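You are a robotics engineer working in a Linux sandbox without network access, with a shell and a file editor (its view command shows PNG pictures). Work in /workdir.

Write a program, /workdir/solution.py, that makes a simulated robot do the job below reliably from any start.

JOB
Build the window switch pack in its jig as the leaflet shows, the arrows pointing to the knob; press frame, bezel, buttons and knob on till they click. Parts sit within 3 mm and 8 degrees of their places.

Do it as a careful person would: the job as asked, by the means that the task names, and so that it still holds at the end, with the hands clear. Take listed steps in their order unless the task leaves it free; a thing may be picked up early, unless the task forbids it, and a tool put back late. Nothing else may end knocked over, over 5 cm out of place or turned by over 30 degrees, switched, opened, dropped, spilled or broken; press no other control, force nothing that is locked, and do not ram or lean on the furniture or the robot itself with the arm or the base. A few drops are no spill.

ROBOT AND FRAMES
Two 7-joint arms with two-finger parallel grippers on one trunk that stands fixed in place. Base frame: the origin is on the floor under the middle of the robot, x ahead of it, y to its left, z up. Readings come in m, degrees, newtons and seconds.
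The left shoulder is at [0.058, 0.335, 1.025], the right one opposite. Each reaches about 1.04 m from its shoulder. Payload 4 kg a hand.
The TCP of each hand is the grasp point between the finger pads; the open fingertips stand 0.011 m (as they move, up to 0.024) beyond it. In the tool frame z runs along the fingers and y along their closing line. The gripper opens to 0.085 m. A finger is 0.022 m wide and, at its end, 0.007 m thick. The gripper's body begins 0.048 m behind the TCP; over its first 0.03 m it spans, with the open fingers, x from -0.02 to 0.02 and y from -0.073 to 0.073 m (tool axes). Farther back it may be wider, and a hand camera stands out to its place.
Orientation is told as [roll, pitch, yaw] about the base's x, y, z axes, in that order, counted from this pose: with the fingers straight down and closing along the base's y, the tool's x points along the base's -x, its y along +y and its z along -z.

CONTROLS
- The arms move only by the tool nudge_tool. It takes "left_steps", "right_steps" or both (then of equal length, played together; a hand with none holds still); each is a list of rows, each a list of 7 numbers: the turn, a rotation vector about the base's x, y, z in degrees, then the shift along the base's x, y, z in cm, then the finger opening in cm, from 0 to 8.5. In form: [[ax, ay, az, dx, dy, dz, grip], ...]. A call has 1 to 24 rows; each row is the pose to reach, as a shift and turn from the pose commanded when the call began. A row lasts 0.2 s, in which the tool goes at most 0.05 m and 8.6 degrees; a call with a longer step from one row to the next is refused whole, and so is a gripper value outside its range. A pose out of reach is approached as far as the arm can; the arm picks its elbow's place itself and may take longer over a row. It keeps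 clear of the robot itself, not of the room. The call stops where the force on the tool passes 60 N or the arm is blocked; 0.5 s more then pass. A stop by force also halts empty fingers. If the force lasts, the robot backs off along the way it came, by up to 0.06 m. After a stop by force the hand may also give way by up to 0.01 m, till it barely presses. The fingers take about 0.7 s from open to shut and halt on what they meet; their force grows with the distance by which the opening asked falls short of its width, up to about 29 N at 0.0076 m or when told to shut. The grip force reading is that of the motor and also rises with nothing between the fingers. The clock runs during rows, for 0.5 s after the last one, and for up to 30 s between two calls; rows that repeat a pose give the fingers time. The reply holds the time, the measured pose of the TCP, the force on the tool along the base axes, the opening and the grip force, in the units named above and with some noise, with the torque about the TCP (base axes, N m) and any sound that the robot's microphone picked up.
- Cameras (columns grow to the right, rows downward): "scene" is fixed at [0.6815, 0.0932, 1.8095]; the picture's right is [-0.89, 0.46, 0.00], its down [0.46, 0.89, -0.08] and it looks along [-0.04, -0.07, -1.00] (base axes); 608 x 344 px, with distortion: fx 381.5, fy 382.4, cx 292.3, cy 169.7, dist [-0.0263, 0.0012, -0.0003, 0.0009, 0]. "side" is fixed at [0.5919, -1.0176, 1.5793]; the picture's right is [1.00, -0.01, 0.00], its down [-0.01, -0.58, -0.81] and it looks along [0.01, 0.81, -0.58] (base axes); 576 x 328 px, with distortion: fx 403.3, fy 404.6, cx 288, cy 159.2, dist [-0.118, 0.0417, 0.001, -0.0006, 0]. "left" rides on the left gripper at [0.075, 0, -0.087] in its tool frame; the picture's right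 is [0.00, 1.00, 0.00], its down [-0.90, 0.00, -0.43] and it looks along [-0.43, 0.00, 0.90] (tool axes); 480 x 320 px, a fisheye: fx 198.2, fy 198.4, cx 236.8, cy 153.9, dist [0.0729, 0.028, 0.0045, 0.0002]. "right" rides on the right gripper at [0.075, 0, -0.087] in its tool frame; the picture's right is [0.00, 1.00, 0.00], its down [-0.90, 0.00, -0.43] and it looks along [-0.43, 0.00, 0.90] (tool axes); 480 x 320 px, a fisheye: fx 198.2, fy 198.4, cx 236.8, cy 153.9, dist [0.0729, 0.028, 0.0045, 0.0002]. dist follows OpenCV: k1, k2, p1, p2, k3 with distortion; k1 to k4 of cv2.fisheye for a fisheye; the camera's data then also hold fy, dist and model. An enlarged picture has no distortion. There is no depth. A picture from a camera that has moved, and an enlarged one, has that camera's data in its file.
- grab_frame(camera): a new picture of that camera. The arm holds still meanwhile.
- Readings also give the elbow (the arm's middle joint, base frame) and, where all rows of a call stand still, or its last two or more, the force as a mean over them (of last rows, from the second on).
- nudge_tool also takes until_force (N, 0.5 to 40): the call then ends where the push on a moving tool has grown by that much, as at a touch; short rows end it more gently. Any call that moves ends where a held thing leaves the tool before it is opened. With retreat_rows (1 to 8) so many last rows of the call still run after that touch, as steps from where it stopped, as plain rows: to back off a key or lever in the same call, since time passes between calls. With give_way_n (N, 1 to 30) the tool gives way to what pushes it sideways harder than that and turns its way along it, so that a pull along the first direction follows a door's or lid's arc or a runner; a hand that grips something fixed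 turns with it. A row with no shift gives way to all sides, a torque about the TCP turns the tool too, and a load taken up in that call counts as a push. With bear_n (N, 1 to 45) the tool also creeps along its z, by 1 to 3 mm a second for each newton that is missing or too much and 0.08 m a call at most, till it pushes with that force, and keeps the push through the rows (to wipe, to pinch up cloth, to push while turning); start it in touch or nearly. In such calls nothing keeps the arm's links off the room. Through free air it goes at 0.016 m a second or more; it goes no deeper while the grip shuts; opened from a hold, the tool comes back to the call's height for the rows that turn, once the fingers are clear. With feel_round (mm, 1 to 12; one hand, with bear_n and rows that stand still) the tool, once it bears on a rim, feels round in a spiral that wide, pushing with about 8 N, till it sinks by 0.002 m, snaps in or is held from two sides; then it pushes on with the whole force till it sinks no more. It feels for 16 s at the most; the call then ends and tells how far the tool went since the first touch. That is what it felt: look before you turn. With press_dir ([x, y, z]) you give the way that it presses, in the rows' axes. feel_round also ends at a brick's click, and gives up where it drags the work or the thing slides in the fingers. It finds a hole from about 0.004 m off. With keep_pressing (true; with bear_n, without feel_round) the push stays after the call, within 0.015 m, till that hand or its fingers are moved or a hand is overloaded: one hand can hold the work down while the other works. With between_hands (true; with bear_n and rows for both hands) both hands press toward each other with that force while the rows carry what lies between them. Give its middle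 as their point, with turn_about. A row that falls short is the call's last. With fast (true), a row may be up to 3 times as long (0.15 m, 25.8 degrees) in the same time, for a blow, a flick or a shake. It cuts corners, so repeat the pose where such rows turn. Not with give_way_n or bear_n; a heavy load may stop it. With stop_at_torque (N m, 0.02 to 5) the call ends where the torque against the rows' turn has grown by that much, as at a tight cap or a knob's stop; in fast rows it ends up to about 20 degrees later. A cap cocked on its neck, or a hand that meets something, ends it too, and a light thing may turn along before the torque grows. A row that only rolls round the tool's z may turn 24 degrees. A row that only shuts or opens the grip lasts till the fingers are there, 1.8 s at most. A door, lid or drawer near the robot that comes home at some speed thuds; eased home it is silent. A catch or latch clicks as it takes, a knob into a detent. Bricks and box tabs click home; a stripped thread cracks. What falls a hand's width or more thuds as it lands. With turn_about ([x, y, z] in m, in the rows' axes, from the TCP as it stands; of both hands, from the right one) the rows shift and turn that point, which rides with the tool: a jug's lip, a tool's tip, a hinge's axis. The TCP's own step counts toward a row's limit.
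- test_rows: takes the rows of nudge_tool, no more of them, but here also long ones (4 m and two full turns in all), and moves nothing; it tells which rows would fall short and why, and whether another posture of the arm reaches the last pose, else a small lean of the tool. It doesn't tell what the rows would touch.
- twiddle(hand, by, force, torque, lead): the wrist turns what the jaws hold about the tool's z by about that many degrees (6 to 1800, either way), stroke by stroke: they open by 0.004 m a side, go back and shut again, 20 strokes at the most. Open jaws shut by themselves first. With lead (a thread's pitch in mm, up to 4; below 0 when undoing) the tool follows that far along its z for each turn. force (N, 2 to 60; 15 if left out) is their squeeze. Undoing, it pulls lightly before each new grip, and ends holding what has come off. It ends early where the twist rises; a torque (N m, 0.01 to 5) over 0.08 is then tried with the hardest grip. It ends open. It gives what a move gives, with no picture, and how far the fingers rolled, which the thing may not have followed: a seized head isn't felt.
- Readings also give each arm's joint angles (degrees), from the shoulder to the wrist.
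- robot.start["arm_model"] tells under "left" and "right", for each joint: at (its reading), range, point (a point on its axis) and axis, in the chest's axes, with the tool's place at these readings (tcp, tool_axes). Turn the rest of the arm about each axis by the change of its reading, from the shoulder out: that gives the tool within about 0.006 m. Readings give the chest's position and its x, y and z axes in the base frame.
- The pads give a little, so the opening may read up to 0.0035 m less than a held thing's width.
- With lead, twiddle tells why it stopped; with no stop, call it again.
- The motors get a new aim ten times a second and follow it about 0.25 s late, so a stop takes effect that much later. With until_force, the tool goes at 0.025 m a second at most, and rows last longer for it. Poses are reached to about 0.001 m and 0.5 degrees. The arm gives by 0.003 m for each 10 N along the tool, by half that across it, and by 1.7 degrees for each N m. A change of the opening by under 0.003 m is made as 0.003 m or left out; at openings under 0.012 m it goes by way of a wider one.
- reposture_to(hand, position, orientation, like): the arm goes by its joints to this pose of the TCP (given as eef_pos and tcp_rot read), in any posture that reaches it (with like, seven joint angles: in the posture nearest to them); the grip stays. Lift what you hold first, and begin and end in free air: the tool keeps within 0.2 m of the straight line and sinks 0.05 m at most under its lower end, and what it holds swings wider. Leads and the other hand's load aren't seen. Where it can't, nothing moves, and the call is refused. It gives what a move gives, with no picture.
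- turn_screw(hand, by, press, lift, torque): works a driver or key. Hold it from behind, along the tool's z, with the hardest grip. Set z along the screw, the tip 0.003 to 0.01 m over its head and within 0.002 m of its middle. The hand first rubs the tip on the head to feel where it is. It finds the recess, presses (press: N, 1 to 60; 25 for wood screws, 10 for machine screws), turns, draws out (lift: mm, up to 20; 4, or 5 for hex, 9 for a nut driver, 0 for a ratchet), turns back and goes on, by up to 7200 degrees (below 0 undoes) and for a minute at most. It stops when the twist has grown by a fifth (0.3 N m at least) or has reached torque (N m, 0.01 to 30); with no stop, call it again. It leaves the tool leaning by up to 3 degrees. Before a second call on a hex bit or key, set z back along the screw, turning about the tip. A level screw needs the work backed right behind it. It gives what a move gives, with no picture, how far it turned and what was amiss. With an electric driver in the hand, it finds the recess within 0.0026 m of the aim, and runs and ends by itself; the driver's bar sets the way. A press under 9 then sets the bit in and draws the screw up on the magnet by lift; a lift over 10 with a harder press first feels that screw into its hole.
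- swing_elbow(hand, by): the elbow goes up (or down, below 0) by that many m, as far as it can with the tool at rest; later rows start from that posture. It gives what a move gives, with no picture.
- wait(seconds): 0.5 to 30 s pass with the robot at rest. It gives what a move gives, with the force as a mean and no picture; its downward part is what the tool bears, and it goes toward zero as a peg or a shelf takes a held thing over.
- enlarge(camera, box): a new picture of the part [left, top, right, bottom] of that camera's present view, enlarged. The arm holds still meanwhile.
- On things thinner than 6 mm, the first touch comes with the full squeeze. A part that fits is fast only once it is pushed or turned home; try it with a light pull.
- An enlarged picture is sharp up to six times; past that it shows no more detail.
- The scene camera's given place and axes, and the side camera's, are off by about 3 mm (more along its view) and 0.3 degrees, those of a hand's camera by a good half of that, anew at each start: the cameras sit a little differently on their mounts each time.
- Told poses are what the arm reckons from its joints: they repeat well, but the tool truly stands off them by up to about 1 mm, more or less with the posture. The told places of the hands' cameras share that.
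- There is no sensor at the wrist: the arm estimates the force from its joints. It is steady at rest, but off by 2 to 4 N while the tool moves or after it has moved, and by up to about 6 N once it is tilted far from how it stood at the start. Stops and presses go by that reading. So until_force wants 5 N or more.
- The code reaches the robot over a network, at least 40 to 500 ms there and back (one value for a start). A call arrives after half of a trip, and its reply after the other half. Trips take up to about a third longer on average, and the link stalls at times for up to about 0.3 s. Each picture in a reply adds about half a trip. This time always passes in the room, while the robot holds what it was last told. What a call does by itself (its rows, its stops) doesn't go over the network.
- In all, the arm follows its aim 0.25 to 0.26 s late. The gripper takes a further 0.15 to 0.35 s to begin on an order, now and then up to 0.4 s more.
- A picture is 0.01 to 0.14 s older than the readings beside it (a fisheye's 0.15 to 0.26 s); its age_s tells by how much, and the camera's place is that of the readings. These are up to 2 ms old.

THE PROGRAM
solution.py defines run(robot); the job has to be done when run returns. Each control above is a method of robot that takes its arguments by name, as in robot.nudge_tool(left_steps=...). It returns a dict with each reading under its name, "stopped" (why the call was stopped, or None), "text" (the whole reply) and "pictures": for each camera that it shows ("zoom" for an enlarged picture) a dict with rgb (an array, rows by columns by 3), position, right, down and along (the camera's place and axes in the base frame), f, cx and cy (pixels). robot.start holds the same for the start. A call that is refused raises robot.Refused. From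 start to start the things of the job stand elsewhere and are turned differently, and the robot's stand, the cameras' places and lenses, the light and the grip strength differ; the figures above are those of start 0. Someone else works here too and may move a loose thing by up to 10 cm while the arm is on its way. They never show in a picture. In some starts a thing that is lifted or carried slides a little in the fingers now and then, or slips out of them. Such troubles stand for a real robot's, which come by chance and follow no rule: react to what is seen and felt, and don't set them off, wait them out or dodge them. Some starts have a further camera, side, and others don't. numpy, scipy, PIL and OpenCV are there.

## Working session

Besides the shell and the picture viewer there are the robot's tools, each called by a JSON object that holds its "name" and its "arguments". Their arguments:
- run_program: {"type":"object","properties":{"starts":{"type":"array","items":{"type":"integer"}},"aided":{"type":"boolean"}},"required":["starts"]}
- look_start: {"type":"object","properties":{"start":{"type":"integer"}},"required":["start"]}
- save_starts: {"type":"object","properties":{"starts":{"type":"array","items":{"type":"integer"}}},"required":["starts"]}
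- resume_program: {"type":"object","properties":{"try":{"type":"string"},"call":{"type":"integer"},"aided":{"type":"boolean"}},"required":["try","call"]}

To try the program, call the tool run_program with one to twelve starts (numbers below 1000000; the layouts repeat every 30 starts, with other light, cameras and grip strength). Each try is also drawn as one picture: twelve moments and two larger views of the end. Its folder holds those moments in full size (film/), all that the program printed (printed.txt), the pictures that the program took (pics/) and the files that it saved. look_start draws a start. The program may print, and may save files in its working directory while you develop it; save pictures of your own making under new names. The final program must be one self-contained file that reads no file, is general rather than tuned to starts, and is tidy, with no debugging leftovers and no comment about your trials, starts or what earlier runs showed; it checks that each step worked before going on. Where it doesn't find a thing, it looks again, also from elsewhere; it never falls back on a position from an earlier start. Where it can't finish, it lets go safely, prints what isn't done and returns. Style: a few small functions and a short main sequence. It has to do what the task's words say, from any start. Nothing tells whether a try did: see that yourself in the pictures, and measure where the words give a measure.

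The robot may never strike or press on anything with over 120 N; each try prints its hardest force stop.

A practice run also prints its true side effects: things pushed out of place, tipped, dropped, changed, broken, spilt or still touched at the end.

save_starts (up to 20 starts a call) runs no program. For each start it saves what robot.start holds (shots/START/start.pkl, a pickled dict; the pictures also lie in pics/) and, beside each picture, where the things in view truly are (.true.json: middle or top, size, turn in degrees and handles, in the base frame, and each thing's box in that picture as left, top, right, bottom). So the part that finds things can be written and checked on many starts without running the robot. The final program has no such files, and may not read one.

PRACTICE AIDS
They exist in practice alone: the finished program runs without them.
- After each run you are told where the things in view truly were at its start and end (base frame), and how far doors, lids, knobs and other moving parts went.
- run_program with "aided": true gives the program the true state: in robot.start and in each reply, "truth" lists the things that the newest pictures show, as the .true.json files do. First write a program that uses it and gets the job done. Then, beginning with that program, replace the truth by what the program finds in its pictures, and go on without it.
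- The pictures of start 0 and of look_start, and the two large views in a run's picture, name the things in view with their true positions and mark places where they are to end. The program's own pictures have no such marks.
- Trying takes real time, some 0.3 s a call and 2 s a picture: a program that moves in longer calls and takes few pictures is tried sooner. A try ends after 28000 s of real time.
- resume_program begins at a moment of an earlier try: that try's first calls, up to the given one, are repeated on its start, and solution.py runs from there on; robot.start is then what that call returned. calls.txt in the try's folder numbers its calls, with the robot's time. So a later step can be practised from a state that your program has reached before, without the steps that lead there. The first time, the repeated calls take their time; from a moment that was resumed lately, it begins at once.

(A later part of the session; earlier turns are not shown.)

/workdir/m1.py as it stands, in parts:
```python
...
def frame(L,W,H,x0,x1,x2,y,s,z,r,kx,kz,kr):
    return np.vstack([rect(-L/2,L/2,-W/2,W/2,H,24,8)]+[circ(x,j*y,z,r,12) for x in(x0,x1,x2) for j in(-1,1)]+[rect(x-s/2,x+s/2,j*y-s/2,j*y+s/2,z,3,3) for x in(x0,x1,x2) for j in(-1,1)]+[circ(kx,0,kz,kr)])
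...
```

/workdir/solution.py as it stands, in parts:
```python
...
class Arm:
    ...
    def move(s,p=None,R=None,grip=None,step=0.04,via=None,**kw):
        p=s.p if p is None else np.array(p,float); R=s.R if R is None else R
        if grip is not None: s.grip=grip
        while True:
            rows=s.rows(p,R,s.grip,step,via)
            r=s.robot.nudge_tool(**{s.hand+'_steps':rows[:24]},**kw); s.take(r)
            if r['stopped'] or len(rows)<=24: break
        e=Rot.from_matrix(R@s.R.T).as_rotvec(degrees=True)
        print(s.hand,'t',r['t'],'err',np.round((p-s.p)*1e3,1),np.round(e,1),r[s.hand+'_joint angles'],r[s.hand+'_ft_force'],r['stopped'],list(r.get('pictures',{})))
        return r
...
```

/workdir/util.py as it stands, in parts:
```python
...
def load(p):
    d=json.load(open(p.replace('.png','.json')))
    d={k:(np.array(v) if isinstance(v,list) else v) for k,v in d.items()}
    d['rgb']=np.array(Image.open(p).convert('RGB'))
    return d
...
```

View /workdir/my/a.png

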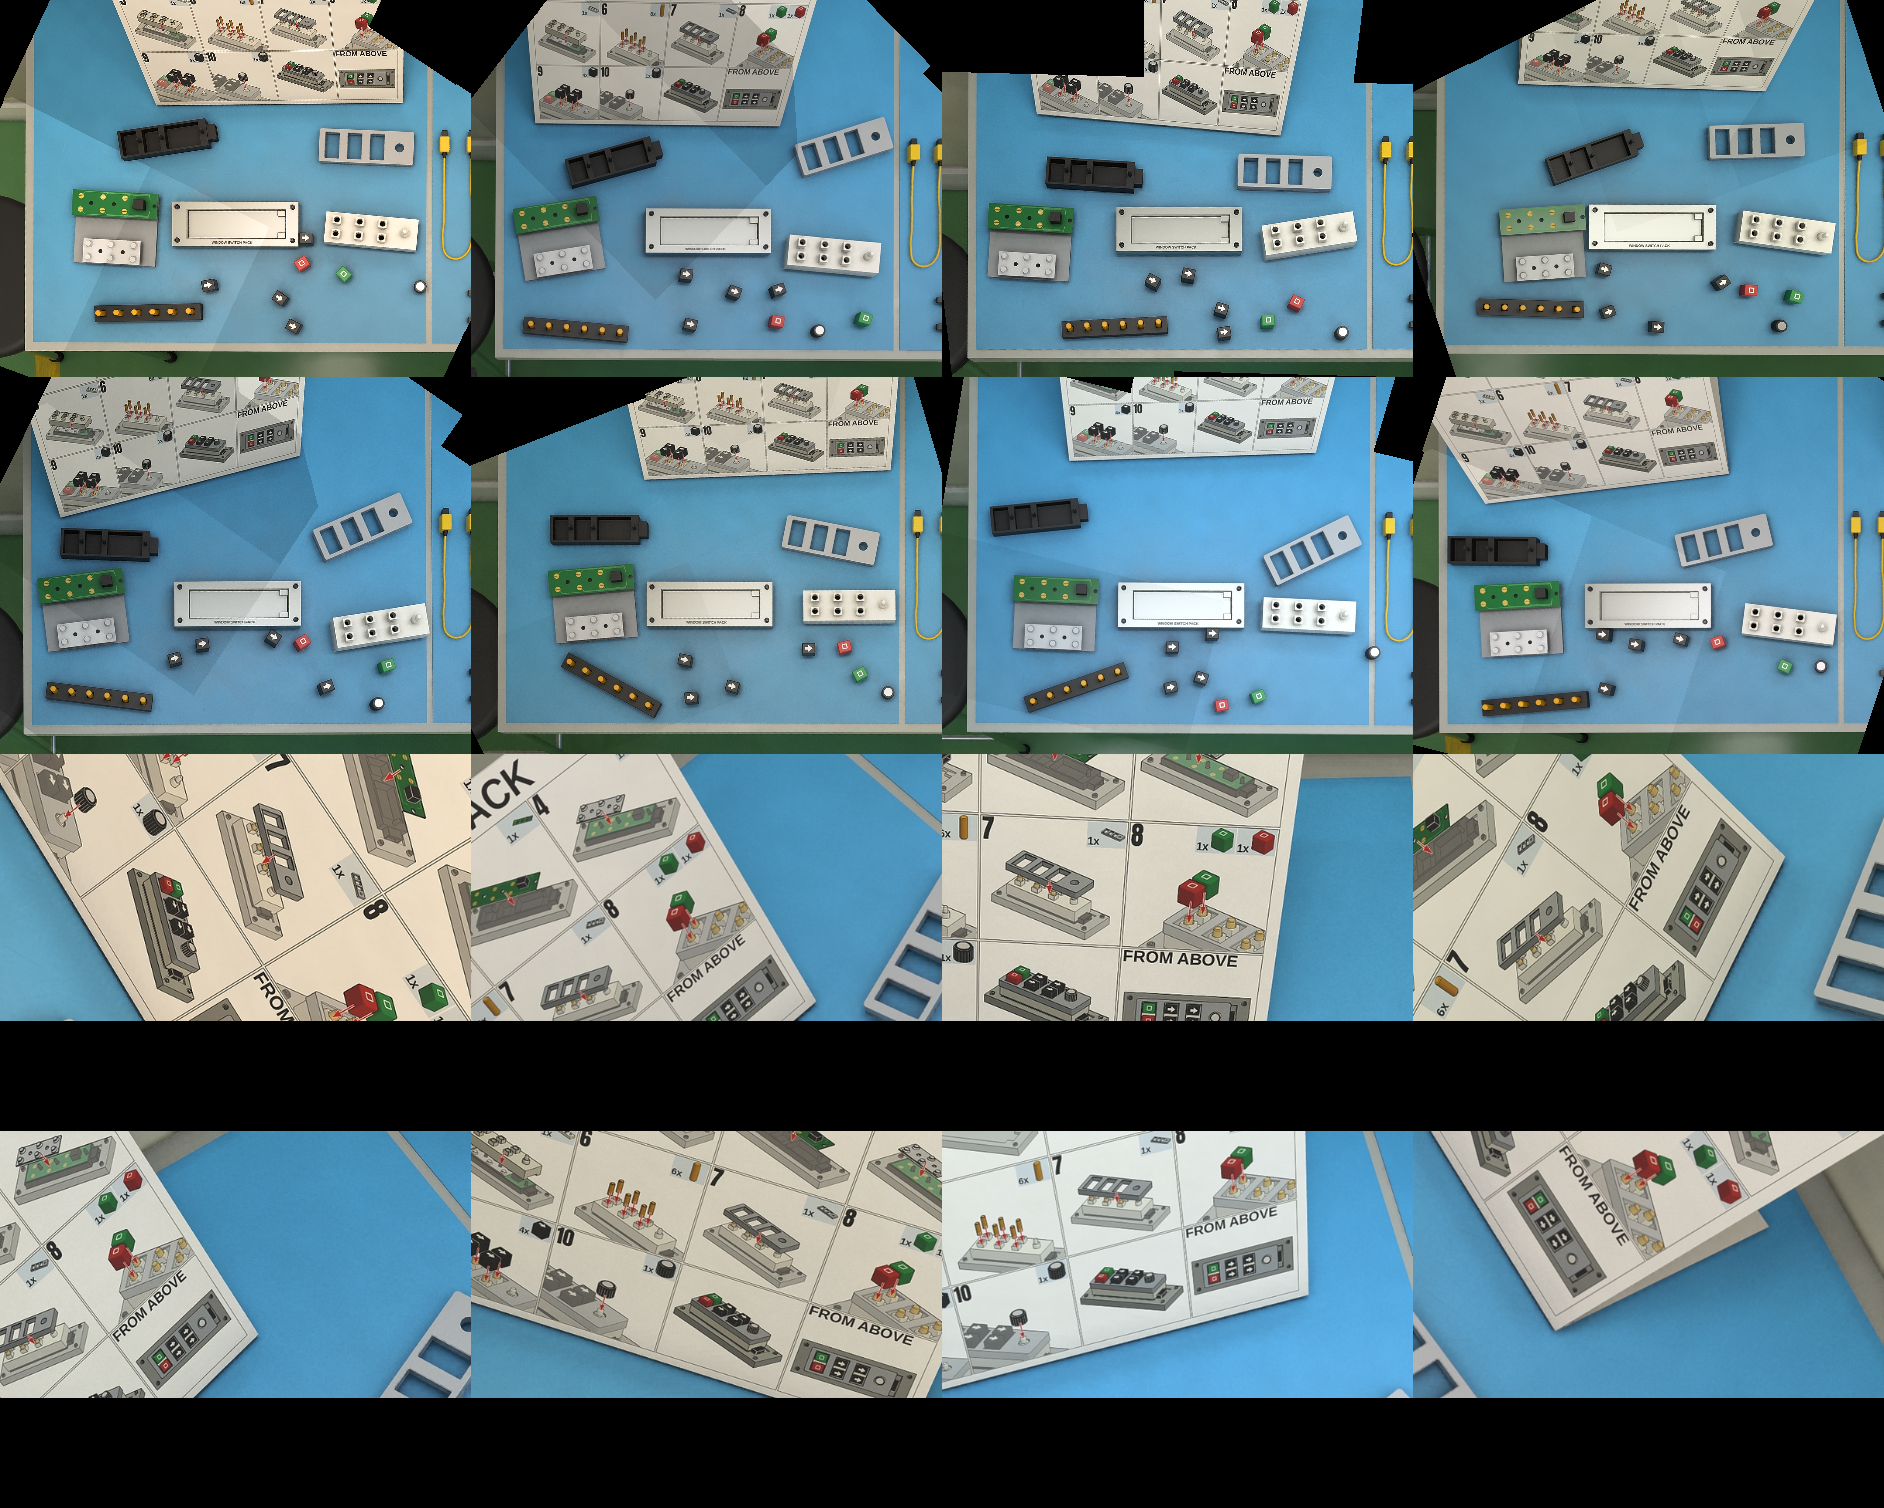

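```bash
cd /workdir
mkdir -p src; cat > src/a_model.py <<'E'
"""Builds the window switch pack in its jig.

Lengths are in mm and angles in degrees.  A pose is a 4 x 4 matrix.  A part's own frame
lies in the middle of its underside, with x toward the knob's end of the pack and z up.
"""
from dataclasses import dataclass

import cv2
import numpy as np
from scipy import fft
from scipy.spatial.transform import Rotation

BENCH_Z = 720.0                 # first guess; each hand measures it at the jig
WORK_AREA = (480, 960, -340, 430)
ROWS = (-58, -20, 18)           # the switches' places along the pack
SIDES = (11.5, -11.5)
SWITCHES = [(x, y) for x in ROWS for y in SIDES]


# ---------------------------------------------------------------- poses

def pose(x=0.0, y=0.0, z=0.0, yaw=0.0, turn=None):
    """A shift with a turn about z, or with the rotation vector `turn`."""
    T = np.eye(4)
    T[:3, :3] = Rotation.from_rotvec((0, 0, yaw) if turn is None else turn, degrees=True).as_matrix()
    T[:3, 3] = x, y, z
    return T


def apply(T, points):
    return np.asarray(points, float) @ T[:3, :3].T + T[:3, 3]


def inv(T):
    return np.linalg.inv(T)


def yaw_of(T):
    return np.degrees(np.arctan2(T[1, 0], T[0, 0]))


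def turn_of(T):
    return Rotation.from_matrix(T[:3, :3]).as_rotvec(degrees=True)


def up(T, height):
    return pose(z=height) @ T


def apart(A, B):
    """Level distance between two poses."""
    return np.linalg.norm(A[:2, 3] - B[:2, 3])


# ---------------------------------------------------------------- the things' shapes

def line(a, b, step=3.0):
    """Points along an edge, each with the edge's direction."""
    a, b = np.array(a, float), np.array(b, float)
    length = np.linalg.norm(b - a)
    count = max(2, round(length / step))
    share = (np.arange(count)[:, None] + 0.7) / (count + 0.4)
    return np.hstack([a + share * (b - a), np.tile((b - a) / length, (count, 1))])


def outline(corners, z, step=3.0):
    ends = corners[1:] + corners[:1]
    return np.vstack([line((*a, z), (*b, z), step) for a, b in zip(corners, ends)])


def rect(x, y, z, length, width, step=3.0):
    signs = ((-1, -1), (1, -1), (1, 1), (-1, 1))
    return outline([(x + i * length / 2, y + j * width / 2) for i, j in signs], z, step)


def circle(x, y, z, radius, count=12):
    a = np.arange(count) * 2 * np.pi / count
    return np.stack([x + radius * np.cos(a), y + radius * np.sin(a), 0 * a + z, -np.sin(a), np.cos(a), 0 * a], 1)


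def block(x, y, length, width, bottom, top):
    return np.array([(x - length / 2, y - width / 2, bottom), (x + length / 2, y + width / 2, top)])


@dataclass(eq=False)
class Shape:
    name: str
    top: float          # height of the face that carries most of its edges
    edges: list         # visible edges, as points with directions
    solids: list        # blocks that hide other edges and stand in the fingers' way
    repeat: int = 360   # it looks the same again after this turn; 0 if it is round
    colour: str = None
    rest: float = 0.0   # height at which it is supplied, over the bench

    def __post_init__(self):
        self.edges = np.vstack(self.edges)
        self.size = np.linalg.norm(self.edges[:, :2], axis=1).max()
        self.small = self.size < 20


BOLTS = [(x, y) for x in (-97, 97) for y in (-28, 28)]
JIG = Shape("jig", 16.3, [
    rect(0, 0, 16.3, 212.5, 75, 4), rect(1.15, 0, 16.3, 165.9, 49.7, 4),
    *[rect(76.5, y, 15.8, 12.4, 9.6) for y in (-18.5, 18.5)], *[circle(*b, 18.8, 4.35) for b in BOLTS],
], [block(0, 0, 212.5, 75, 0, 15.5), *[block(*b, 8, 8, 0, 20) for b in BOLTS]])
RACK = Shape("rack", 12.7, [rect(0, 0, 12.7, 179, 27.7)], [block(0, 0, 179, 27.7, 0, 12.7)], 180, "black")
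SHELL = Shape("shell", 16, [
    outline([(75, 13), (75, 23), (-75, 23), (-75, -23), (75, -23), (75, -13)], 16)[:-9],
    rect(82, 0, 14, 14, 26)[:-9], rect(-57.5, 0, 16, 27, 39), rect(-20, 0, 16, 28.4, 39), rect(32.8, 0, 16, 58.2, 39),
], [block(0, 0, 150, 46, 0, 16), block(82, 0, 14, 26, 0, 14), *[block(x, 0, 5, 5, 16, 28) for x in (-39, -1, 68)]])
BOARD = Shape("circuit board", 1.9, [
    rect(0, 0, 1.9, 144, 43, 4), rect(44.2, 0, 12.7, 17.6, 16),
    *[circle(x, y, 1.9, 4.45) for x in (-57.5, -20.5, 16.5) for y in (-11.2, 11.2)],
    *[circle(x, 0, 1.9, 3.55) for x in (-40, -2, 67)],
], [block(0, 0, 144, 43, 0, 1.9), block(44.2, 0, 17.6, 16, 0, 12.7)], rest=14)
KEYPAD = Shape("keypad", 2.2, [
    rect(0, 0, 2.2, 96, 40), *[circle(x + 20, y, 6.4, 4.4, 8) for x, y in SWITCHES],
    *[circle(x, 0, 2.2, 3.4, 16) for x in (-19, 19)],
], [block(0, 0, 96, 40, 0, 2.2)], 180, rest=14)
FRAME = Shape("guide frame", 22.6, [
    rect(0, 0, 22.6, 155, 51), *[circle(*s, 31.4, 4.7, 16) for s in SWITCHES],
    *[rect(*s, 32.2, 13.5, 13.5, 5) for s in SWITCHES],
], [block(0, 0, 155, 51, 0, 22.6), *[block(*s, 13.5, 13.5, 0, 30.5) for s in SWITCHES], block(56, 0, 10, 10, 0, 41.6)])
BEZEL = Shape("bezel", 12.3, [
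    rect(0, 0, 12.3, 159.7, 55.8), *[rect(x, 0, 12.3, 23.9, 43.5) for x in ROWS], circle(56, 0, 12.3, 7.55, 20),
], [block(0, 0, 160, 56, 0, 12.3)])
PUSHER = Shape("pusher", 26.6, [circle(0, 0, 26.6, 4.5, 24)], [block(0, 0, 8, 8, 0, 26.6)], 0, "yellow", 3)
CAP = [rect(0, 0, 21, 19.7, 16.6, 2.5)], [block(0, 0, 22, 19, 0, 21)]
RING = [rect(0, 0, 21, 8.56, 8.56, 1.2), rect(0, 0, 21, 5.6, 5.6, 1.2)]
GREEN = Shape("green button", 21, CAP[0] + RING, CAP[1], 180, "green")
RED = Shape("red button", 21, CAP[0] + RING, CAP[1], 180, "red")
ARROW = Shape("window button", 21, CAP[0] + [
    outline([(6.3, 0), (-0.85, 5.7), (-0.85, 2.1), (-6.5, 2.1), (-6.5, -2.1), (-0.85, -2.1), (-0.85, -5.7)], 21, 0.9),
], CAP[1], 360, "black")
KNOB = Shape("knob", 16, [circle(0, 0, 16, 7, 32), circle(0, 0, 16, 9.6, 24)], [block(0, 0, 21, 21, 0, 16)], 0, "black")

E
cat > src/b_vision.py <<'E'

# ---------------------------------------------------------------- seeing

def lens(picture, points):
    """Pixels of points (mm) in a camera's whole, distorted picture."""
    axes = np.array([picture["right"], picture["down"], picture["along"]])
    rays = ((np.reshape(points, (-1, 3)) - 1000 * picture["position"]) @ axes.T)[None]
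    K = np.array([[picture["f"], 0, picture["cx"]], [0, picture.get("fy", picture["f"]), picture["cy"]], [0, 0, 1]])
    project = cv2.fisheye.projectPoints if picture.get("model") == "fisheye" else cv2.projectPoints
    return project(rays, np.zeros(3), np.zeros(3), K, np.array(picture.get("dist", [0.0] * 5)))[0].reshape(-1, 2)


class View:
    """An enlarged picture with its camera's pose, and the blocks known to stand before it."""

    def __init__(self, picture, mount=np.eye(4), blocks=()):
        self.told = pose(*1000 * picture["position"])
        self.told[:3, :3] = np.array([picture["right"], picture["down"], picture["along"]]).T
        self.camera = self.told @ mount
        self.f, self.centre = picture["f"], np.array([picture["cx"], picture["cy"]]) - 0.5
        self.rgb = picture["rgb"]
        self.tone = cv2.GaussianBlur(np.sqrt(255 * self.rgb.astype(np.float32)), (0, 0), 0.7)
        self.blocks = list(blocks)

    def pixels(self, points):
        rays = apply(inv(self.camera), points)
        return self.f * rays[..., :2] / np.maximum(rays[..., 2:], 1) + self.centre

    def inside(self, pixels, margin=3):
        return np.all((pixels > margin) & (pixels < np.array(self.rgb.shape[1::-1]) - 1 - margin), -1)

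    def sample(self, pixels, image=None):
        at = np.float32(pixels)
        return cv2.remap(self.tone if image is None else image, at[..., 0], at[..., 1], cv2.INTER_LINEAR,
                         borderMode=cv2.BORDER_REPLICATE)

    def scale(self, point):
        """Size of a pixel at this point, in mm."""
        return apply(inv(self.camera), point)[2] / self.f

    def sees(self, points, blocks=()):
        free = self.inside(self.pixels(points))
        for T, (low, high) in [*self.blocks, *blocks]:
            start, eye = apply(inv(T), points), apply(inv(T), self.camera[:3, 3])
            way = eye - start + 1e-9
            a, b = (low - start) / way, (high - start) / way
            enter, leave = np.minimum(a, b).max(1), np.maximum(a, b).min(1)
            free &= ~((enter < leave) & (leave * np.linalg.norm(way, axis=1) > 1.5) & (enter < 1))
        return free

    def colours(self, points):
        return colour_of(self.sample(self.pixels(points)[None], self.rgb)[0])


def colour_of(rgb):
    """The colour's name for each pixel."""
    hue, vivid, light = cv2.cvtColor(rgb.reshape(1, -1, 3), cv2.COLOR_RGB2HSV)[0].T.astype(int)
    tinted = vivid * light > 255 * 28
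    tests = [tinted & (hue >= 90) & (hue < 125) & (light > 75), tinted & (hue >= 40) & (hue < 90),
             tinted & (vivid > 110) & (hue >= 11) & (hue < 40), tinted & (vivid > 90) & ((hue < 11) | (hue > 150)),
             light < 125]
    return np.select(tests, ["blue", "green", "yellow", "red", "black"], "pale").reshape(rgb.shape[:-1])


def placed(shape, T):
    return [(T, solid) for solid in shape.solids]


def visible_edges(view, shape, T):
    return shape.edges[view.sees(apply(T, shape.edges[:, :3]), placed(shape, T))]


def trace(view, edges, T, span):
    """Looks across each model edge, `span` pixels either way, for the picture's own edge.

    Gives the pixels found, the directions searched, and where something was found.
    """
    at = view.pixels(apply(T, edges[:, :3]))
    along = view.pixels(apply(T, edges[:, :3] + 0.1 * edges[:, 3:])) - at
    along /= np.linalg.norm(along, axis=1, keepdims=True)
    across = along[:, ::-1] * (1, -1)
    steps = np.arange(-span - 1, span + 1.01, 0.25)
    strips = [view.sample(at[:, None] + steps[:, None] * across[:, None] + k * along[:, None]) for k in (-1.5, 0, 1.5)]
    profile = sum(strips) / 3
    slope, steps = np.linalg.norm(profile[:, 4:] - profile[:, :-4], axis=2), steps[2:-2]
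    sideways = np.linalg.norm(strips[2] - strips[0], axis=2)[:, 3:-3] / 3
    middle = slope[:, 1:-1]
    peak = (middle >= slope[:, 2:]) & (middle > slope[:, :-2]) & (middle > 2.5) & (middle > 1.8 * sideways)
    merit = peak * np.minimum(middle, 25) ** 0.7 * np.exp(-(steps[1:-1] / span) ** 2)
    row, best = np.arange(len(at)), merit.argmax(1) + 1
    a, b, c = (slope[row, best + k] for k in (-1, 0, 1))
    offset = steps[best] + 0.25 * np.clip((a - c) / np.minimum(2 * (a - 2 * b + c), -1e-6), -1, 1)
    return at + offset[:, None] * across, across, merit.max(1) > 0


def adjust(arrange, freedom, spans):
    """Fits the numbers from which arrange(numbers) lays out [(view, shape, pose)] to the pictures.

    `freedom` tells how far each number may be expected to lie from zero.
    """
    freedom = np.array(freedom, float)
    numbers = np.zeros(len(freedom))
    for span in spans:
        layout = arrange(numbers)
        edges = [visible_edges(*item) for item in layout]
        if sum(map(len, edges)) < 6:
            break
        traces = [trace(view, e, T, span) if len(e) else None for (view, _, T), e in zip(layout, edges)]

        def misfit(trial):
            return np.concatenate([((view.pixels(apply(T, e[:, :3])) - t[0]) * t[1]).sum(1)[t[2]]
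                                   for (view, _, T), e, t in zip(arrange(trial), edges, traces) if t])

        error = misfit(numbers)
        J = np.stack([(misfit(numbers + 0.01 * unit) - error) / 0.01 for unit in np.eye(len(numbers))], 1)
        step = np.zeros(len(numbers))
        for _ in range(10):
            weight = 2 / (1 + (4 * (error + J @ step) / span) ** 2)
            step = np.linalg.solve(J.T @ (J * weight[:, None]) + np.diag(freedom ** -2),
                                   -J.T @ (weight * error) - numbers / freedom ** 2)
        numbers += step
    return numbers


def nudged(T, numbers, pivot=0.0):
    """T after a small shift and turn about a point `pivot` over its origin."""
    return T @ pose(z=pivot) @ pose(*numbers[:3], turn=numbers[3:6]) @ pose(z=-pivot)


FLAT = (3, 3, 0.05, 0.02, 0.02, 5)      # freedom of a thing that stands at a known height
LOOSE = (3, 3, 3, 3, 3, 3)


def fit(view, shape, T, freedom=FLAT, spans=(4, 3, 2, 1.5)):
    """Refines a thing's pose; gives it with the share of its edges that the picture bears out."""
    freedom = (*freedom[:5], freedom[5] if shape.repeat else 0.01)
    numbers = adjust(lambda n: [(view, shape, nudged(T, n, shape.top))], freedom, spans)
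    T = nudged(T, numbers, shape.top)
    return T, support(view, shape, T)


def support(view, shape, T):
    edges = visible_edges(view, shape, T)
    if len(edges) < 0.25 * len(shape.edges):
        return 0.0
    found, _, any_edge = trace(view, edges, T, 2)
    near = np.linalg.norm(found - view.pixels(apply(T, edges[:, :3])), axis=1) < max(1.0, 0.4 / view.scale(T[:3, 3]))
    return np.mean(any_edge & near) * right_colour(view, shape, T)


def right_colour(view, shape, T):
    if shape.colour is None:
        return True
    radius = {PUSHER: 2.5, KNOB: 8.5, RACK: 9}.get(shape, 7.2)
    return np.mean(view.colours(apply(T, circle(0, 0, shape.top, radius, 24)[:, :3])) == shape.colour) > 0.5


def candidates(view, shape, about, reach, turn, count):
    """Likely poses within `reach` (x, y) and `turn` of `about`, by the directions of the picture's edges."""
    grain = max(view.scale(about[:3, 3]), np.max(reach) / 700, 0.3 if shape.small else 0.9)
    half = ((np.ones(2) * reach + shape.size + 10) / grain).astype(int)
    x, y = np.meshgrid(*[grain * np.arange(-h, h + 1) for h in half])
    pixels = view.pixels(apply(about, np.dstack([x, y, 0 * x + shape.top])))
    blur = max(0.3, 0.45 * grain / view.scale(about[:3, 3]))
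    plan = view.sample(pixels, cv2.GaussianBlur(view.tone, (0, 0), blur))
    slope = cv2.Sobel(plan, -1, 1, 0, scale=0.125) + 1j * cv2.Sobel(plan, -1, 0, 1, scale=0.125)
    field = (slope ** 2).sum(2) / ((abs(slope) ** 2).sum(2) + 20) * view.inside(pixels)
    size = [fft.next_fast_len(n) for n in field.shape]
    spectrum = fft.fft2(field.astype(np.complex64), size)
    eye = apply(inv(about), view.camera[:3, 3])
    edges = shape.edges if np.max(reach) < 150 else shape.edges[abs(shape.edges[:, 2] - shape.top) < 3]
    turn, pitch = min(turn, shape.repeat / 2), np.degrees(1.8 * grain / shape.size)
    allowed = (abs(x) <= (np.ones(2) * reach)[0]) & (abs(y) <= (np.ones(2) * reach)[1])
    peaks = []
    for yaw in np.linspace(-turn, turn, 2 * int(np.ceil(turn / pitch)) + 1):
        points = apply(pose(yaw=yaw), edges[:, :3])
        points = eye + (points - eye) * (eye[2] - shape.top) / (eye[2] - points[:, 2:])
        column, row = np.round(points[:, :2] / grain).astype(int).T
        stamp = np.zeros(size, np.complex64)
        np.add.at(stamp, (row, column), -((edges[:, 3] + 1j * edges[:, 4]) * np.exp(1j * np.radians(yaw))) ** 2)
        score = fft.ifft2(spectrum * fft.fft2(stamp).conj()).real[:x.shape[0], :x.shape[1]] * allowed
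        tops = np.flatnonzero((score == cv2.dilate(score, np.ones((9, 9)))) & (score > 0.15 * len(edges)))
        peaks += [(score.flat[k], x.flat[k], y.flat[k], yaw) for k in tops[np.argsort(-score.flat[tops])[:count]]]
    chosen = []
    for _, *peak in sorted(peaks, reverse=True):
        if all(np.hypot(peak[0] - c[0], peak[1] - c[1]) > 3 or abs(peak[2] - c[2]) > 20 for c in chosen):
            chosen.append(peak)
            if len(chosen) == count:
                break
    return [about @ pose(x, y, 0, yaw) for x, y, yaw in chosen]


def find(view, shape, about, reach, turn=180, freedom=FLAT, count=6, least=0.5):
    """The poses near `about` in which the picture shows this shape, each with its support, best first."""
    fits = [fit(view, shape, T, freedom) for T in candidates(view, shape, about, reach, turn, count)
            if right_colour(view, shape, T)]
    found = []
    for T, share in sorted(fits, key=lambda f: -f[1]):
        if share >= least and all(apart(T, other) > (8 if shape.small else 25) for other, _ in found):
            found.append((T, share))
    return found


def stitch(tiles):
    """One wide picture from several enlargements of a fixed camera."""
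    f = tiles[0]["f"]
    boxes = [np.array([(-t["cx"], -t["cy"]), (t["rgb"].shape[1] - t["cx"], t["rgb"].shape[0] - t["cy"])]) * f / t["f"]
             for t in tiles]
    low, high = np.min(boxes, (0, 1)), np.max(boxes, (0, 1))
    size = tuple(int(n) for n in high - low)
    total = np.zeros((size[1], size[0], 4), np.float32)
    for tile, box in zip(tiles, boxes):
        zoom, (rows, columns) = f / tile["f"], tile["rgb"].shape[:2]
        weight = np.outer(np.bartlett(rows), np.bartlett(columns))[..., None] ** 2
        shift = box[0] - low + (zoom - 1) / 2
        layer = np.float32(np.dstack([tile["rgb"] * weight, weight]))
        total += cv2.warpAffine(layer, np.array([[zoom, 0, shift[0]], [0, zoom, shift[1]]]), size)
    rgb = np.uint8(np.clip(total[..., :3] / np.maximum(total[..., 3:], 1e-12), 0, 255))
    return dict(tiles[0], rgb=rgb, cx=-low[0], cy=-low[1])

E
cat > t_survey.py <<'E'
import sys,time,util,glob,json
exec(open('src/a_model.py').read()+open('src/b_vision.py').read())
for d in sorted(glob.glob('runs/008*')):
    C=[util.load(f) for f in sorted(glob.glob(d+'/pics/*zoom.png'))][:-1]
    v=View(stitch(C)); print(d)
    for s,n in ((JIG,1),(SHELL,1),(BOARD,1),(KEYPAD,1),(FRAME,1),(BEZEL,1),(RACK,1),(GREEN,1),(RED,1),(ARROW,4),(KNOB,1)):
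        t=time.time()
        r=find(v,s,pose(720,45,720+s.rest,-90),(385,240),freedom=(3,3,3,.1,.1,5) if not s.small else FLAT,count=6+4*n,least=.3)
        print('  ',s.name[:8],'%.1fs'%(time.time()-t),' '.join('(%.0f %.0f %.0f %.0f %.2f)'%(*T[:3,3],yaw_of(T),q) for T,q in r[:n+1]))
E
python3 t_survey.py
```

```text
runs/008_start1
   jig 5.7s (718 38 723 -90 0.97)
   shell 4.2s (863 160 722 -81 0.96) (750 242 723 -93 0.58)
   circuit  3.5s (752 242 735 -93 1.00) (754 282 736 87 0.63)
   keypad 1.0s (671 246 737 -93 0.99) (754 265 731 -93 0.56)
   guide fr 4.1s (706 -191 722 -95 1.00) (856 156 726 99 0.46)
   bezel 4.6s (850 -183 723 -92 1.00) (851 -143 723 88 0.71)
   rack 2.5s (569 186 725 -89 0.91)
   green bu 0.7s (634 -145 720 -135 0.96)
   red butt 0.7s (652 -74 720 -58 0.99)
   window b 1.3s (546 -60 720 -116 1.00) (694 -81 720 -92 1.00) (593 -37 720 -125 0.97) (615 83 720 -77 0.92)
   knob 0.2s (613 -274 720 -90 1.00)
runs/008_start11
   jig 6.8s (707 38 716 -90 0.94)
   shell 4.9s (827 203 714 -75 0.93) (730 295 722 99 0.55)
   circuit  3.4s (735 296 729 -81 1.00) (728 336 731 99 0.65)
   keypad 1.1s (654 284 734 -81 1.00) (729 316 734 -82 0.54)
   guide fr 3.9s (666 -173 716 -95 0.99) (817 205 721 105 0.43)
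   bezel 4.1s (853 -194 716 -73 1.00) (841 -156 716 107 0.72)
   rack 2.0s (541 263 718 -95 1.00)
   green bu 0.3s (557 -226 720 -103 0.81)
   red butt 0.3s (553 -78 720 -102 0.87)
   window b 0.6s (606 -80 720 -72 0.96) (631 76 720 -97 0.95) (547 69 720 -103 0.93) (602 -6 720 -111 0.91) (925 -8 720 -180 0.55)
   knob 0.1s (538 -150 720 -90 0.93) (605 -3 720 -90 0.50)
runs/008_start12
   jig 6.5s (710 37 716 -90 0.94)
   shell 4.6s (806 188 716 -94 0.92) (707 44 721 -90 0.51)
   circuit  3.7s (729 289 730 -94 1.00) (731 330 731 86 0.62)
   keypad 1.1s (648 295 734 -94 1.00) (729 310 732 -94 0.49)
   guide fr 4.0s (699 -182 717 -81 1.00) (795 176 717 86 0.38)
   bezel 4.0s (809 -142 718 -92 0.99) (810 -102 718 88 0.72)
   rack 2.1s (544 147 720 -87 1.00)
   green bu 0.5s (553 -113 720 -89 0.88)
   red butt 0.5s (584 -161 720 -116 0.81)
   window b 0.9s (533 -38 720 -80 1.00) (573 -34 720 -108 1.00) (620 82 720 -118 0.97) (631 22 720 -101 0.95) (919 -87 720 132 0.51)
   knob 0.1s (535 -239 720 -90 0.96) (534 -35 720 -90 0.41)
runs/008_start17
   jig 6.5s (713 38 725 -90 0.94)
   shell 4.5s (833 138 721 -71 0.93) (710 45 729 -90 0.47)
   circuit  3.7s (725 222 739 -86 1.00) (723 263 737 94 0.61)
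   keypad 1.1s (645 218 739 -86 1.00) (648 180 738 -86 0.58)
   guide fr 4.4s (703 -185 726 -98 0.99) (715 39 705 90 0.42)
   bezel 4.7s (859 -140 725 -88 0.99) (858 -100 724 92 0.72)
   rack 2.3s (576 241 724 -92 1.00)
   green bu 0.8s (596 -206 720 -104 0.81)
   red butt 0.8s (606 -129 720 177 0.76)
   window b 1.4s (642 117 720 -106 1.00) (570 110 720 -71 0.89) (544 28 720 -96 0.87) (620 -82 720 -55 0.87)
   knob 0.2s (546 -183 720 -90 0.96)
runs/008_start2
   jig 7.0s (710 38 727 -90 0.95)
   shell 4.9s (813 261 724 -92 0.98) (710 43 724 -90 0.51)
   circuit  3.5s (742 301 737 -83 1.00) (737 342 736 97 0.64)
   keypad 1.0s (662 292 739 -83 1.00) (741 323 733 -83 0.58)
   guide fr 3.7s (672 -201 726 -81 0.99) (806 263 727 -92 0.50)
   bezel 3.7s (842 -173 727 -66 1.00) (827 -136 726 114 0.72)
   rack 1.9s (557 272 722 -97 1.00) (561 298 718 -97 0.78)
   green bu 0.3s (608 -216 720 -72 0.82)
   red butt 0.3s (648 -72 720 -56 0.86)
   window b 0.6s (655 -23 720 -124 0.96) (619 143 720 -75 0.91) (572 -113 720 -69 0.91) (644 97 720 -83 0.87)
   knob 0.1s (545 -201 720 -90 0.93) (948 190 720 -90 0.54)
runs/008_start28
   jig 6.1s (713 34 722 -90 0.97)
   shell 4.2s (841 229 720 -90 0.95) (750 233 726 -85 0.58)
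   circuit  3.3s (754 235 734 -85 1.00) (750 275 734 95 0.63)
   keypad 0.9s (674 228 737 -85 1.00) (753 256 732 -85 0.56)
   guide fr 3.5s (709 -202 722 -90 1.00)
   bezel 3.4s (822 -171 722 -101 0.99) (830 -132 721 79 0.71)
   rack 1.7s (576 201 723 -119 1.00)
   green bu 0.4s (594 -221 720 -63 0.92)
   red butt 0.4s (640 -194 720 -77 0.83)
   window b 0.7s (637 -134 720 -89 0.96) (573 -5 720 -105 0.91) (618 75 720 -102 0.89) (554 65 720 -85 0.84)
   knob 0.1s (564 -268 720 -90 0.93) (599 244 720 -90 0.41)
runs/008_start5
   jig 6.1s (710 35 722 -90 0.96)
   shell 5.0s (862 281 721 -84 0.98) (733 246 728 -92 0.57)
   circuit  3.8s (737 246 735 -92 0.97) (739 287 735 88 0.63)
   keypad 1.0s (656 250 737 -92 1.00) (735 229 736 -92 0.49)
   guide fr 3.7s (693 -179 723 -93 0.98) (856 284 720 -84 0.47)
   bezel 4.3s (804 -188 724 -64 1.00) (787 -152 723 116 0.72)
   rack 2.1s (573 214 717 -71 0.96)
   green bu 0.3s (556 -96 720 -68 0.78)
   red butt 0.3s (542 -34 720 -170 0.72)
   window b 0.6s (662 -18 720 -90 0.95) (572 52 720 -77 0.85) (588 0 720 -109 0.83) (640 49 720 -90 0.76)
   knob 0.1s (590 3 720 -90 0.41) (573 55 720 -90 0.39)
runs/008_start7
   jig 6.2s (711 39 720 -90 0.94)
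   shell 4.1s (806 305 717 -91 0.93) (725 259 724 -87 0.61)
   circuit  3.3s (728 261 733 -87 1.00) (726 302 733 93 0.63)
   keypad 0.9s (648 256 737 -87 0.99) (727 283 732 -87 0.55)
   guide fr 3.7s (679 -200 720 -97 0.96) (800 297 719 89 0.35)
   bezel 3.8s (824 -88 718 -77 1.00) (814 -49 719 103 0.72)
   rack 1.9s (545 232 721 -85 1.00)
   green bu 0.4s (608 -192 720 -114 0.95)
   red butt 0.4s (649 -79 720 -71 0.76)
   window b 0.8s (645 60 720 -98 0.92) (654 -16 720 -105 0.84) (662 114 720 -95 0.76) (570 110 720 -101 0.75)
   knob 0.1s (609 -253 720 -90 0.89)
```

```bash
cd /workdir; cat > src/c_hand.py <<'E'

# ---------------------------------------------------------------- the hands

DOWN = np.diag([-1.0, 1, -1, 1])        # the tool at orientation [0, 0, 0]
WRIST = 309.5                           # from the TCP back to the wrist
ARM_REACH = 712                         # from shoulder to wrist, short of a stretched elbow


class Trouble(Exception):
    """A step did not go as planned."""


def leaning(heading, lean):
    """The tool pointing down and `lean` toward `heading`, with its camera on the upper side."""
    return pose(yaw=heading - 180) @ pose(turn=(0, lean, 0)) @ DOWN


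def fingertip(width):
    """How far the fingertips stand beyond the TCP at this opening."""
    return np.interp(width, (0, 22, 45, 60, 85), (24.3, 24.2, 22.0, 19.0, 11.0))


def tips_at(x, y, z, heading, lean, width):
    """The tool's pose that puts the fingertips' lowest edge at this point."""
    return pose(x, y, z) @ leaning(heading, lean) @ pose(11, 0, -fingertip(width))


def gripper_blocks(width):
    """Pads, links and body of the gripper, in the tool's frame."""
    tip, half = fingertip(width), width / 2
    blocks = [block(0, 0, 76, 80, -130, -56)]
    for side in (-1, 1):
        blocks += [block(0, side * (half + 3.5), 22, 7, tip - 20, tip),
                   block(0, side * (half + 6), 22, 12, tip - 38, tip - 20),
                   block(0, side * (0.35 * half + 35), 40, 70 - 0.7 * half, -75, tip - 40)]
    return blocks


class Hand:
    def __init__(self, robot, side):
        self.robot, self.side, self.sign = robot, side, 1 if side == "left" else -1
        self.shoulder = 1000 * (np.array(robot.start["chest position"]) + robot.start["arm_model"][side]["point"][1])
        self.read(robot.start)
        self.opening = min(85.0, self.width)
        self.fisheye = robot.start["pictures"][side]
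        self.camera = inv(self.at) @ View(self.fisheye).camera
        self.mount = np.eye(4)          # where the camera truly sits, from where it is told to
        self.jig = None                 # the jig's pose as this arm reckons it
        self.parked = False

    def read(self, reply):
        self.reply = reply
        self.at = pose(*1000 * np.array(reply[f"{self.side}_eef_pos"]),
                       turn=Rotation.from_euler("xyz", reply[f"{self.side}_tcp_rot"], degrees=True)
                       .as_rotvec(degrees=True)) @ DOWN
        self.width = 1000 * reply[f"{self.side}_gripper_width"]
        return reply

    def stretch(self, T):
        return np.linalg.norm(apply(T, (0, 0, -WRIST)) - self.shoulder)

    def reaches(self, *poses, limit=ARM_REACH):
        return all(330 < self.stretch(T) < limit and abs(yaw_of(T)) < 135 for T in poses)

    def move(self, goal, pace=30, rest=2, **options):
        """Goes straight to a pose, `pace` mm a row at the most; gives why it stopped short, if it did."""
        while True:
            shift, turn = goal[:3, 3] - self.at[:3, 3], turn_of(goal @ inv(self.at))
            count = int(max(np.linalg.norm(shift) / pace, np.linalg.norm(turn) / 6)) + 1
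            rows = [[*turn * k / count, *shift * k / count / 10, self.opening / 10] for k in range(1, count + 1)]
            rows = np.array(rows + rows[-1:] * rest)[:24].tolist()
            self.read(self.robot.nudge_tool(**{f"{self.side}_steps": rows}, **options))
            left = np.linalg.norm(goal[:3, 3] - self.at[:3, 3])
            if self.reply["stopped"] or count <= 24 or left > np.linalg.norm(shift) - 5:
                return self.reply["stopped"]

    def off(self, goal):
        return np.linalg.norm(goal[:3, 3] - self.at[:3, 3]), np.linalg.norm(turn_of(goal @ inv(self.at)))

    def settle(self, goal, within=0.3):
        """Goes to a pose and works off the joints' play."""
        for _ in range(5):
            shift, turn = self.off(goal)
            if shift < within and turn < 0.2:
                break
            if self.move(goal, 15, 1):
                raise Trouble("the hand was stopped")

    def jaws(self, opening):
        self.opening = float(np.clip(opening, 0, 85))
        self.read(self.robot.nudge_tool(**{f"{self.side}_steps": [[0, 0, 0, 0, 0, 0, self.opening / 10]] * 3}))

    def travel(self, goal, safe):
        """Rises till the TCP is at the safe height, crosses over and sinks to the goal."""
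        self.parked = False
        if apart(goal, self.at) > 20 or self.off(goal)[1] > 10:
            legs = [up(T, safe - T[2, 3]) for T in (self.at, goal) if T[2, 3] < safe - 5]
        else:
            legs = []
        for leg in legs + [goal]:
            if self.move(leg, rest=2 * (leg is goal)):
                raise Trouble("the hand was stopped on its way")

    def park_pose(self):
        return pose(450, 450 * self.sign, BENCH_Z + 260) @ leaning(0, 25)

    def unwind(self):
        """Takes up the parking pose in a posture that leaves the wrist free to turn both ways."""
        goal = self.park_pose()
        angles = Rotation.from_matrix((goal @ DOWN)[:3, :3]).as_euler("xyz", degrees=True)
        self.read(self.robot.reposture_to(hand=self.side, position=(goal[:3, 3] / 1000).tolist(),
                                          orientation=angles.tolist(), like=[0, 30, 0, 110, 0, 20, 0]))
        self.parked = True

    def look(self, T, length, width, height=0.0):
        """An enlarged picture of an oblong that lies round pose T."""
        camera = self.at @ self.camera
        now = dict(self.fisheye, position=camera[:3, 3] / 1000, right=camera[:3, 0], down=camera[:3, 1],
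                   along=camera[:3, 2])
        pixels = lens(now, apply(T, rect(0, 0, height, length, width, max(length, width) / 6)[:, :3]))
        size = np.array(self.fisheye["rgb"].shape[1::-1])
        low = np.clip(pixels.min(0), (0.1, 0) * size, 0.85 * size)
        high = np.clip(pixels.max(0), low + 20, (0.9, 1) * size)
        self.read(self.robot.enlarge(camera=self.side, box=[int(n) for n in (*low, *high)]))
        return View(self.reply["pictures"]["zoom"], self.mount, [(self.at, b) for b in gripper_blocks(self.width)])

    def aim(self, point, heading, lean, distance):
        """The pose from which the camera faces a point from this distance."""
        T = leaning(heading, lean)
        return pose(*(point - apply(T @ self.camera, (0, 0, distance)))) @ T

E
cat > src/d_job.py <<'E'

# ---------------------------------------------------------------- the job

PACK = pose(-5.3, 0, 11.5)
GRIPS = {   # x, y of the patch; low; heading; width; spare
    SHELL: (-1, 0, 6, 90, 9.6, 10),
    BOARD: (3, 0, -4, 0, 43, 10),
    KEYPAD: (0, 0, -4, 0, 40, 10),
    FRAME: (0, 0, 8, 180, 51, 10),
    BEZEL: (0, 0, 2, 180, 56, 10),
    PUSHER: (0, 0, 17.5, 90, 9, 8),
    GREEN: (0, 0, 11, 90, 21.5, 7), RED: (0, 0, 11, 90, 21.5, 7), ARROW: (0, 0, 11, 90, 21.5, 7),
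    KNOB: (0, 0, 7, 90, 21.5, 8),
}


def overview(robot):
    picture = robot.grab_frame(camera="scene")["pictures"]["scene"]
    x0, x1, y0, y1 = WORK_AREA
    pixels = lens(picture, np.stack(np.meshgrid(range(x0, x1, 10), range(y0, y1, 10), [BENCH_Z]), -1))
    whole = np.array(picture["rgb"].shape[1::-1])
    size, low = whole / 4, pixels.min(0)
    corners = [np.clip(low - 4 + k * (size - 8), 0, whole - size) for k in np.unique((pixels - low) // (size - 8), axis=0)]
    return stitch([robot.enlarge(camera="scene", box=[int(n) for n in (*c, *(c + size))])["pictures"]["zoom"]
                   for c in corners])


def calibrate(hand, jig):
    views = []
    for heading, lean in ((0, 25), (-75, 30), (-35, 50), (0, 10), (35, 45)):
        for more in (0, 5, 10, 15, 20):
            goal = hand.aim(apply(jig, (0, 0, 16)), heading * hand.sign, lean + more, 230)
            if hand.reaches(goal):
                break
        hand.travel(goal, 840)
        view = hand.look(jig, 250, 110, 16)
        views.append((view, find(view, JIG, jig, 25, 6, (3, 3, 3, .1, .1, 3), 2)[0][0]))
        log('cal', heading, lean + more, views[-1][1])
        jig = views[0][1]

    def arrange(n):
        for view, _ in views:
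            view.camera = view.told @ pose(*n[:3], turn=n[3:6])
        return [(view, JIG, jig @ pose(*n[6:10])) for view, _ in views]
    n = adjust(arrange, (2, 2, 2, .25, .25, .25, 4, 4, 4, 1), (12, 8, 5, 3, 2, 1.5))
    hand.mount, hand.jig = pose(*n[:3], turn=n[3:6]), jig @ pose(*n[6:10])
    log('mount', n, hand.jig, [support(*i) for i in arrange(n)])
    for v, s, T in arrange(n): log('   ', inv(T) @ fit(v, s, T, (3, 3, 3, .01, .01, 3))[0])


def held_pose(hand, shape, lean, where, G, seat):
    pass


def run(robot):
    L, R = Hand(robot, "left"), Hand(robot, "right")
    L.unwind(); R.unwind()
    view = View(overview(robot))
    about = pose(720, 45, BENCH_Z, -90)
    jig = find(view, JIG, about, (385, 240), freedom=(3, 3, 3, .02, .02, 5))[0][0]
    for h in (R, L):
        calibrate(h, jig)
        if h is R: h.travel(h.park_pose(), 850)
    view.camera = L.jig @ inv(jig) @ view.camera
    z0 = L.jig[2, 3]
    things = {s: [T for T, _ in find(view, s, pose(720, 45, z0 + s.rest, -90), (385, 240), count=6 + 4 * n)[:n]]
              for s, n in ((SHELL, 1), (BOARD, 1), (KEYPAD, 1), (FRAME, 1), (BEZEL, 1), (RACK, 1), (GREEN, 1), (RED, 1), (ARROW, 4), (KNOB, 1))}
    things[PUSHER] = [things[RACK][0] @ pose(30 * k - 75, 0, 3) for k in range(6)]

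    def pick(hand, shape, T, grip, lean):
        x, y, low, heading, width, spare = grip
        back = 3 if shape is PUSHER else 4.5
        G = tips_at(x - back * np.cos(np.radians(heading)), y - back * np.sin(np.radians(heading)), low, heading, lean, width)
        if not shape.repeat: T = pose(*T[:3, 3], -90)
        T = pose(*T[:2, 3], hand.jig[2, 3] + shape.rest, yaw_of(T))
        hand.opening = width + spare
        hand.travel(up(T @ G, 35 if shape.small else 70), 850)
        v = hand.look(T, 2 * shape.size + 30, 60 if shape.small else 90, shape.top)
        f = find(v, shape, T, 12, 180 if shape.small else 8)
        log(shape.name, 'found', [(inv(T) @ a, b) for a, b in f])
        T = f[0][0]
        if shape.repeat == 180 and yaw_of(T) > 0: T = T @ pose(yaw=180)
        hand.settle(up(T @ G, shape.top - low + 8))
        log('down', hand.move(T @ G, 4, 1, until_force=7), hand.off(T @ G), hand.stretch(T @ G))
        hand.jaws(width - 8 if width > 12 else 0)
        hold = inv(hand.at) @ T
        log('grip', hand.width, hand.reply[hand.side + '_grasp_force'], hand.reply[hand.side + '_ft_force'])
        hand.move(up(hand.at, 25), 8, 0)
        return hold

    def put(hand, shape, hold, seat, clear, width, spare, force=8):
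        hand.travel(up(seat, clear + 15) @ inv(hold), 850)
        T = hand.at @ hold
        v = hand.look(T, 2 * shape.size + 30, 60 if shape.small else 80, shape.top)
        f = find(v, shape, T, 6, 4, (3, 3, .5, .3, .3, 3) if shape.small else LOOSE, least=.2)
        log('in hand', [(inv(T) @ a, b) for a, b in f], hand.width, hand.stretch(hand.at))
        hold = inv(hand.at) @ f[0][0]
        hand.settle(up(seat, clear + 2) @ inv(hold))
        log('hover', inv(seat) @ hand.at @ hold)
        why = hand.move(up(seat, -6) @ inv(hold), 2, 1, until_force=force)
        log('put', inv(seat) @ hand.at @ hold, hand.reply[hand.side + '_ft_force'], why and why[:70], sound(hand))
        return hold

    def release(hand, shape, T, opening):
        hand.jaws(opening)
        hand.move(up(hand.at, 35 if shape.small else 70), 10)
        v = hand.look(T, 2 * shape.size + 40, 60 if shape.small else 100, shape.top)
        f = find(v, shape, T, 6, 4, (3, 3, 3, .1, .1, 3) if shape.small else LOOSE, least=.2)
        log('rests', [(inv(hand.jig @ PACK) @ a, b) for a, b in f])
        return f[0][0]

    for hand, shape, seat, clear, lean in ((L, SHELL, pose(), 6, 30), (L, BOARD, pose(1, 0, 16), 12, 25), (L, KEYPAD, pose(-20, 0, 18), 12, 25),
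                                           (R, FRAME, pose(0, 0, 10), 20, 32)):
        if hand is R: L.travel(L.park_pose(), 850)
        grip = GRIPS[shape]
        hold = pick(hand, shape, things[shape][0], grip, lean)
        hold = put(hand, shape, hold, hand.jig @ PACK @ seat, clear, *grip[4:])
        if shape is FRAME:
            for force in (8, 8, 8, 8):
                why = hand.move(up(hand.at, -10), 1, 1, until_force=force)
                log('press', inv(hand.jig @ PACK) @ hand.at @ hold, hand.reply[hand.side + '_ft_force'], why and why[:70], sound(hand))
        release(hand, shape, hand.at @ hold if shape is FRAME else hand.jig @ PACK @ seat, grip[4] + grip[5])
    robot.enlarge(camera='side', box=[290, 140, 370, 200])
E
cat > src/dev.py <<'E'

_LOG = open('log.txt', 'w')
def _fmt(a):
    if isinstance(a, np.ndarray) and a.shape == (4, 4):
        return '<%.2f %.2f %.2f|%.1f %.1f %.1f>' % (*a[:3, 3], *turn_of(a))
    if isinstance(a, (list, tuple, np.ndarray)): return '[' + ' '.join(map(_fmt, a)) + ']'
    if isinstance(a, (float, np.floating)): return '%.2f' % a
    if isinstance(a, Shape): return a.name
    return str(a)
def log(*a): print(*map(_fmt, a), file=_LOG, flush=True)
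def sound(hand):
    return [l for l in hand.reply['text'].split('\n') if not l.startswith(('left', 'right', 'chest', 't:', 'stopped'))], [k for k in hand.reply if not k.startswith(('left', 'right', 'chest'))]
E
cat > build.sh <<'E'
cat src/a_model.py src/b_vision.py src/c_hand.py src/d_job.py src/dev.py > solution.py
python3 -c "import ast;ast.parse(open('solution.py').read())"
E
python3 - <<'E'
s=open('/workdir/src/b_vision.py').read()
s=s.replace("KNOB: 8.5","KNOB: 9.2").replace("== shape.colour) > 0.5","== shape.colour) > (0.15 if shape is KNOB else 0.5)")
open('/workdir/src/b_vision.py','w').write(s)
E
sh build.sh
```

```text
(no output)
```

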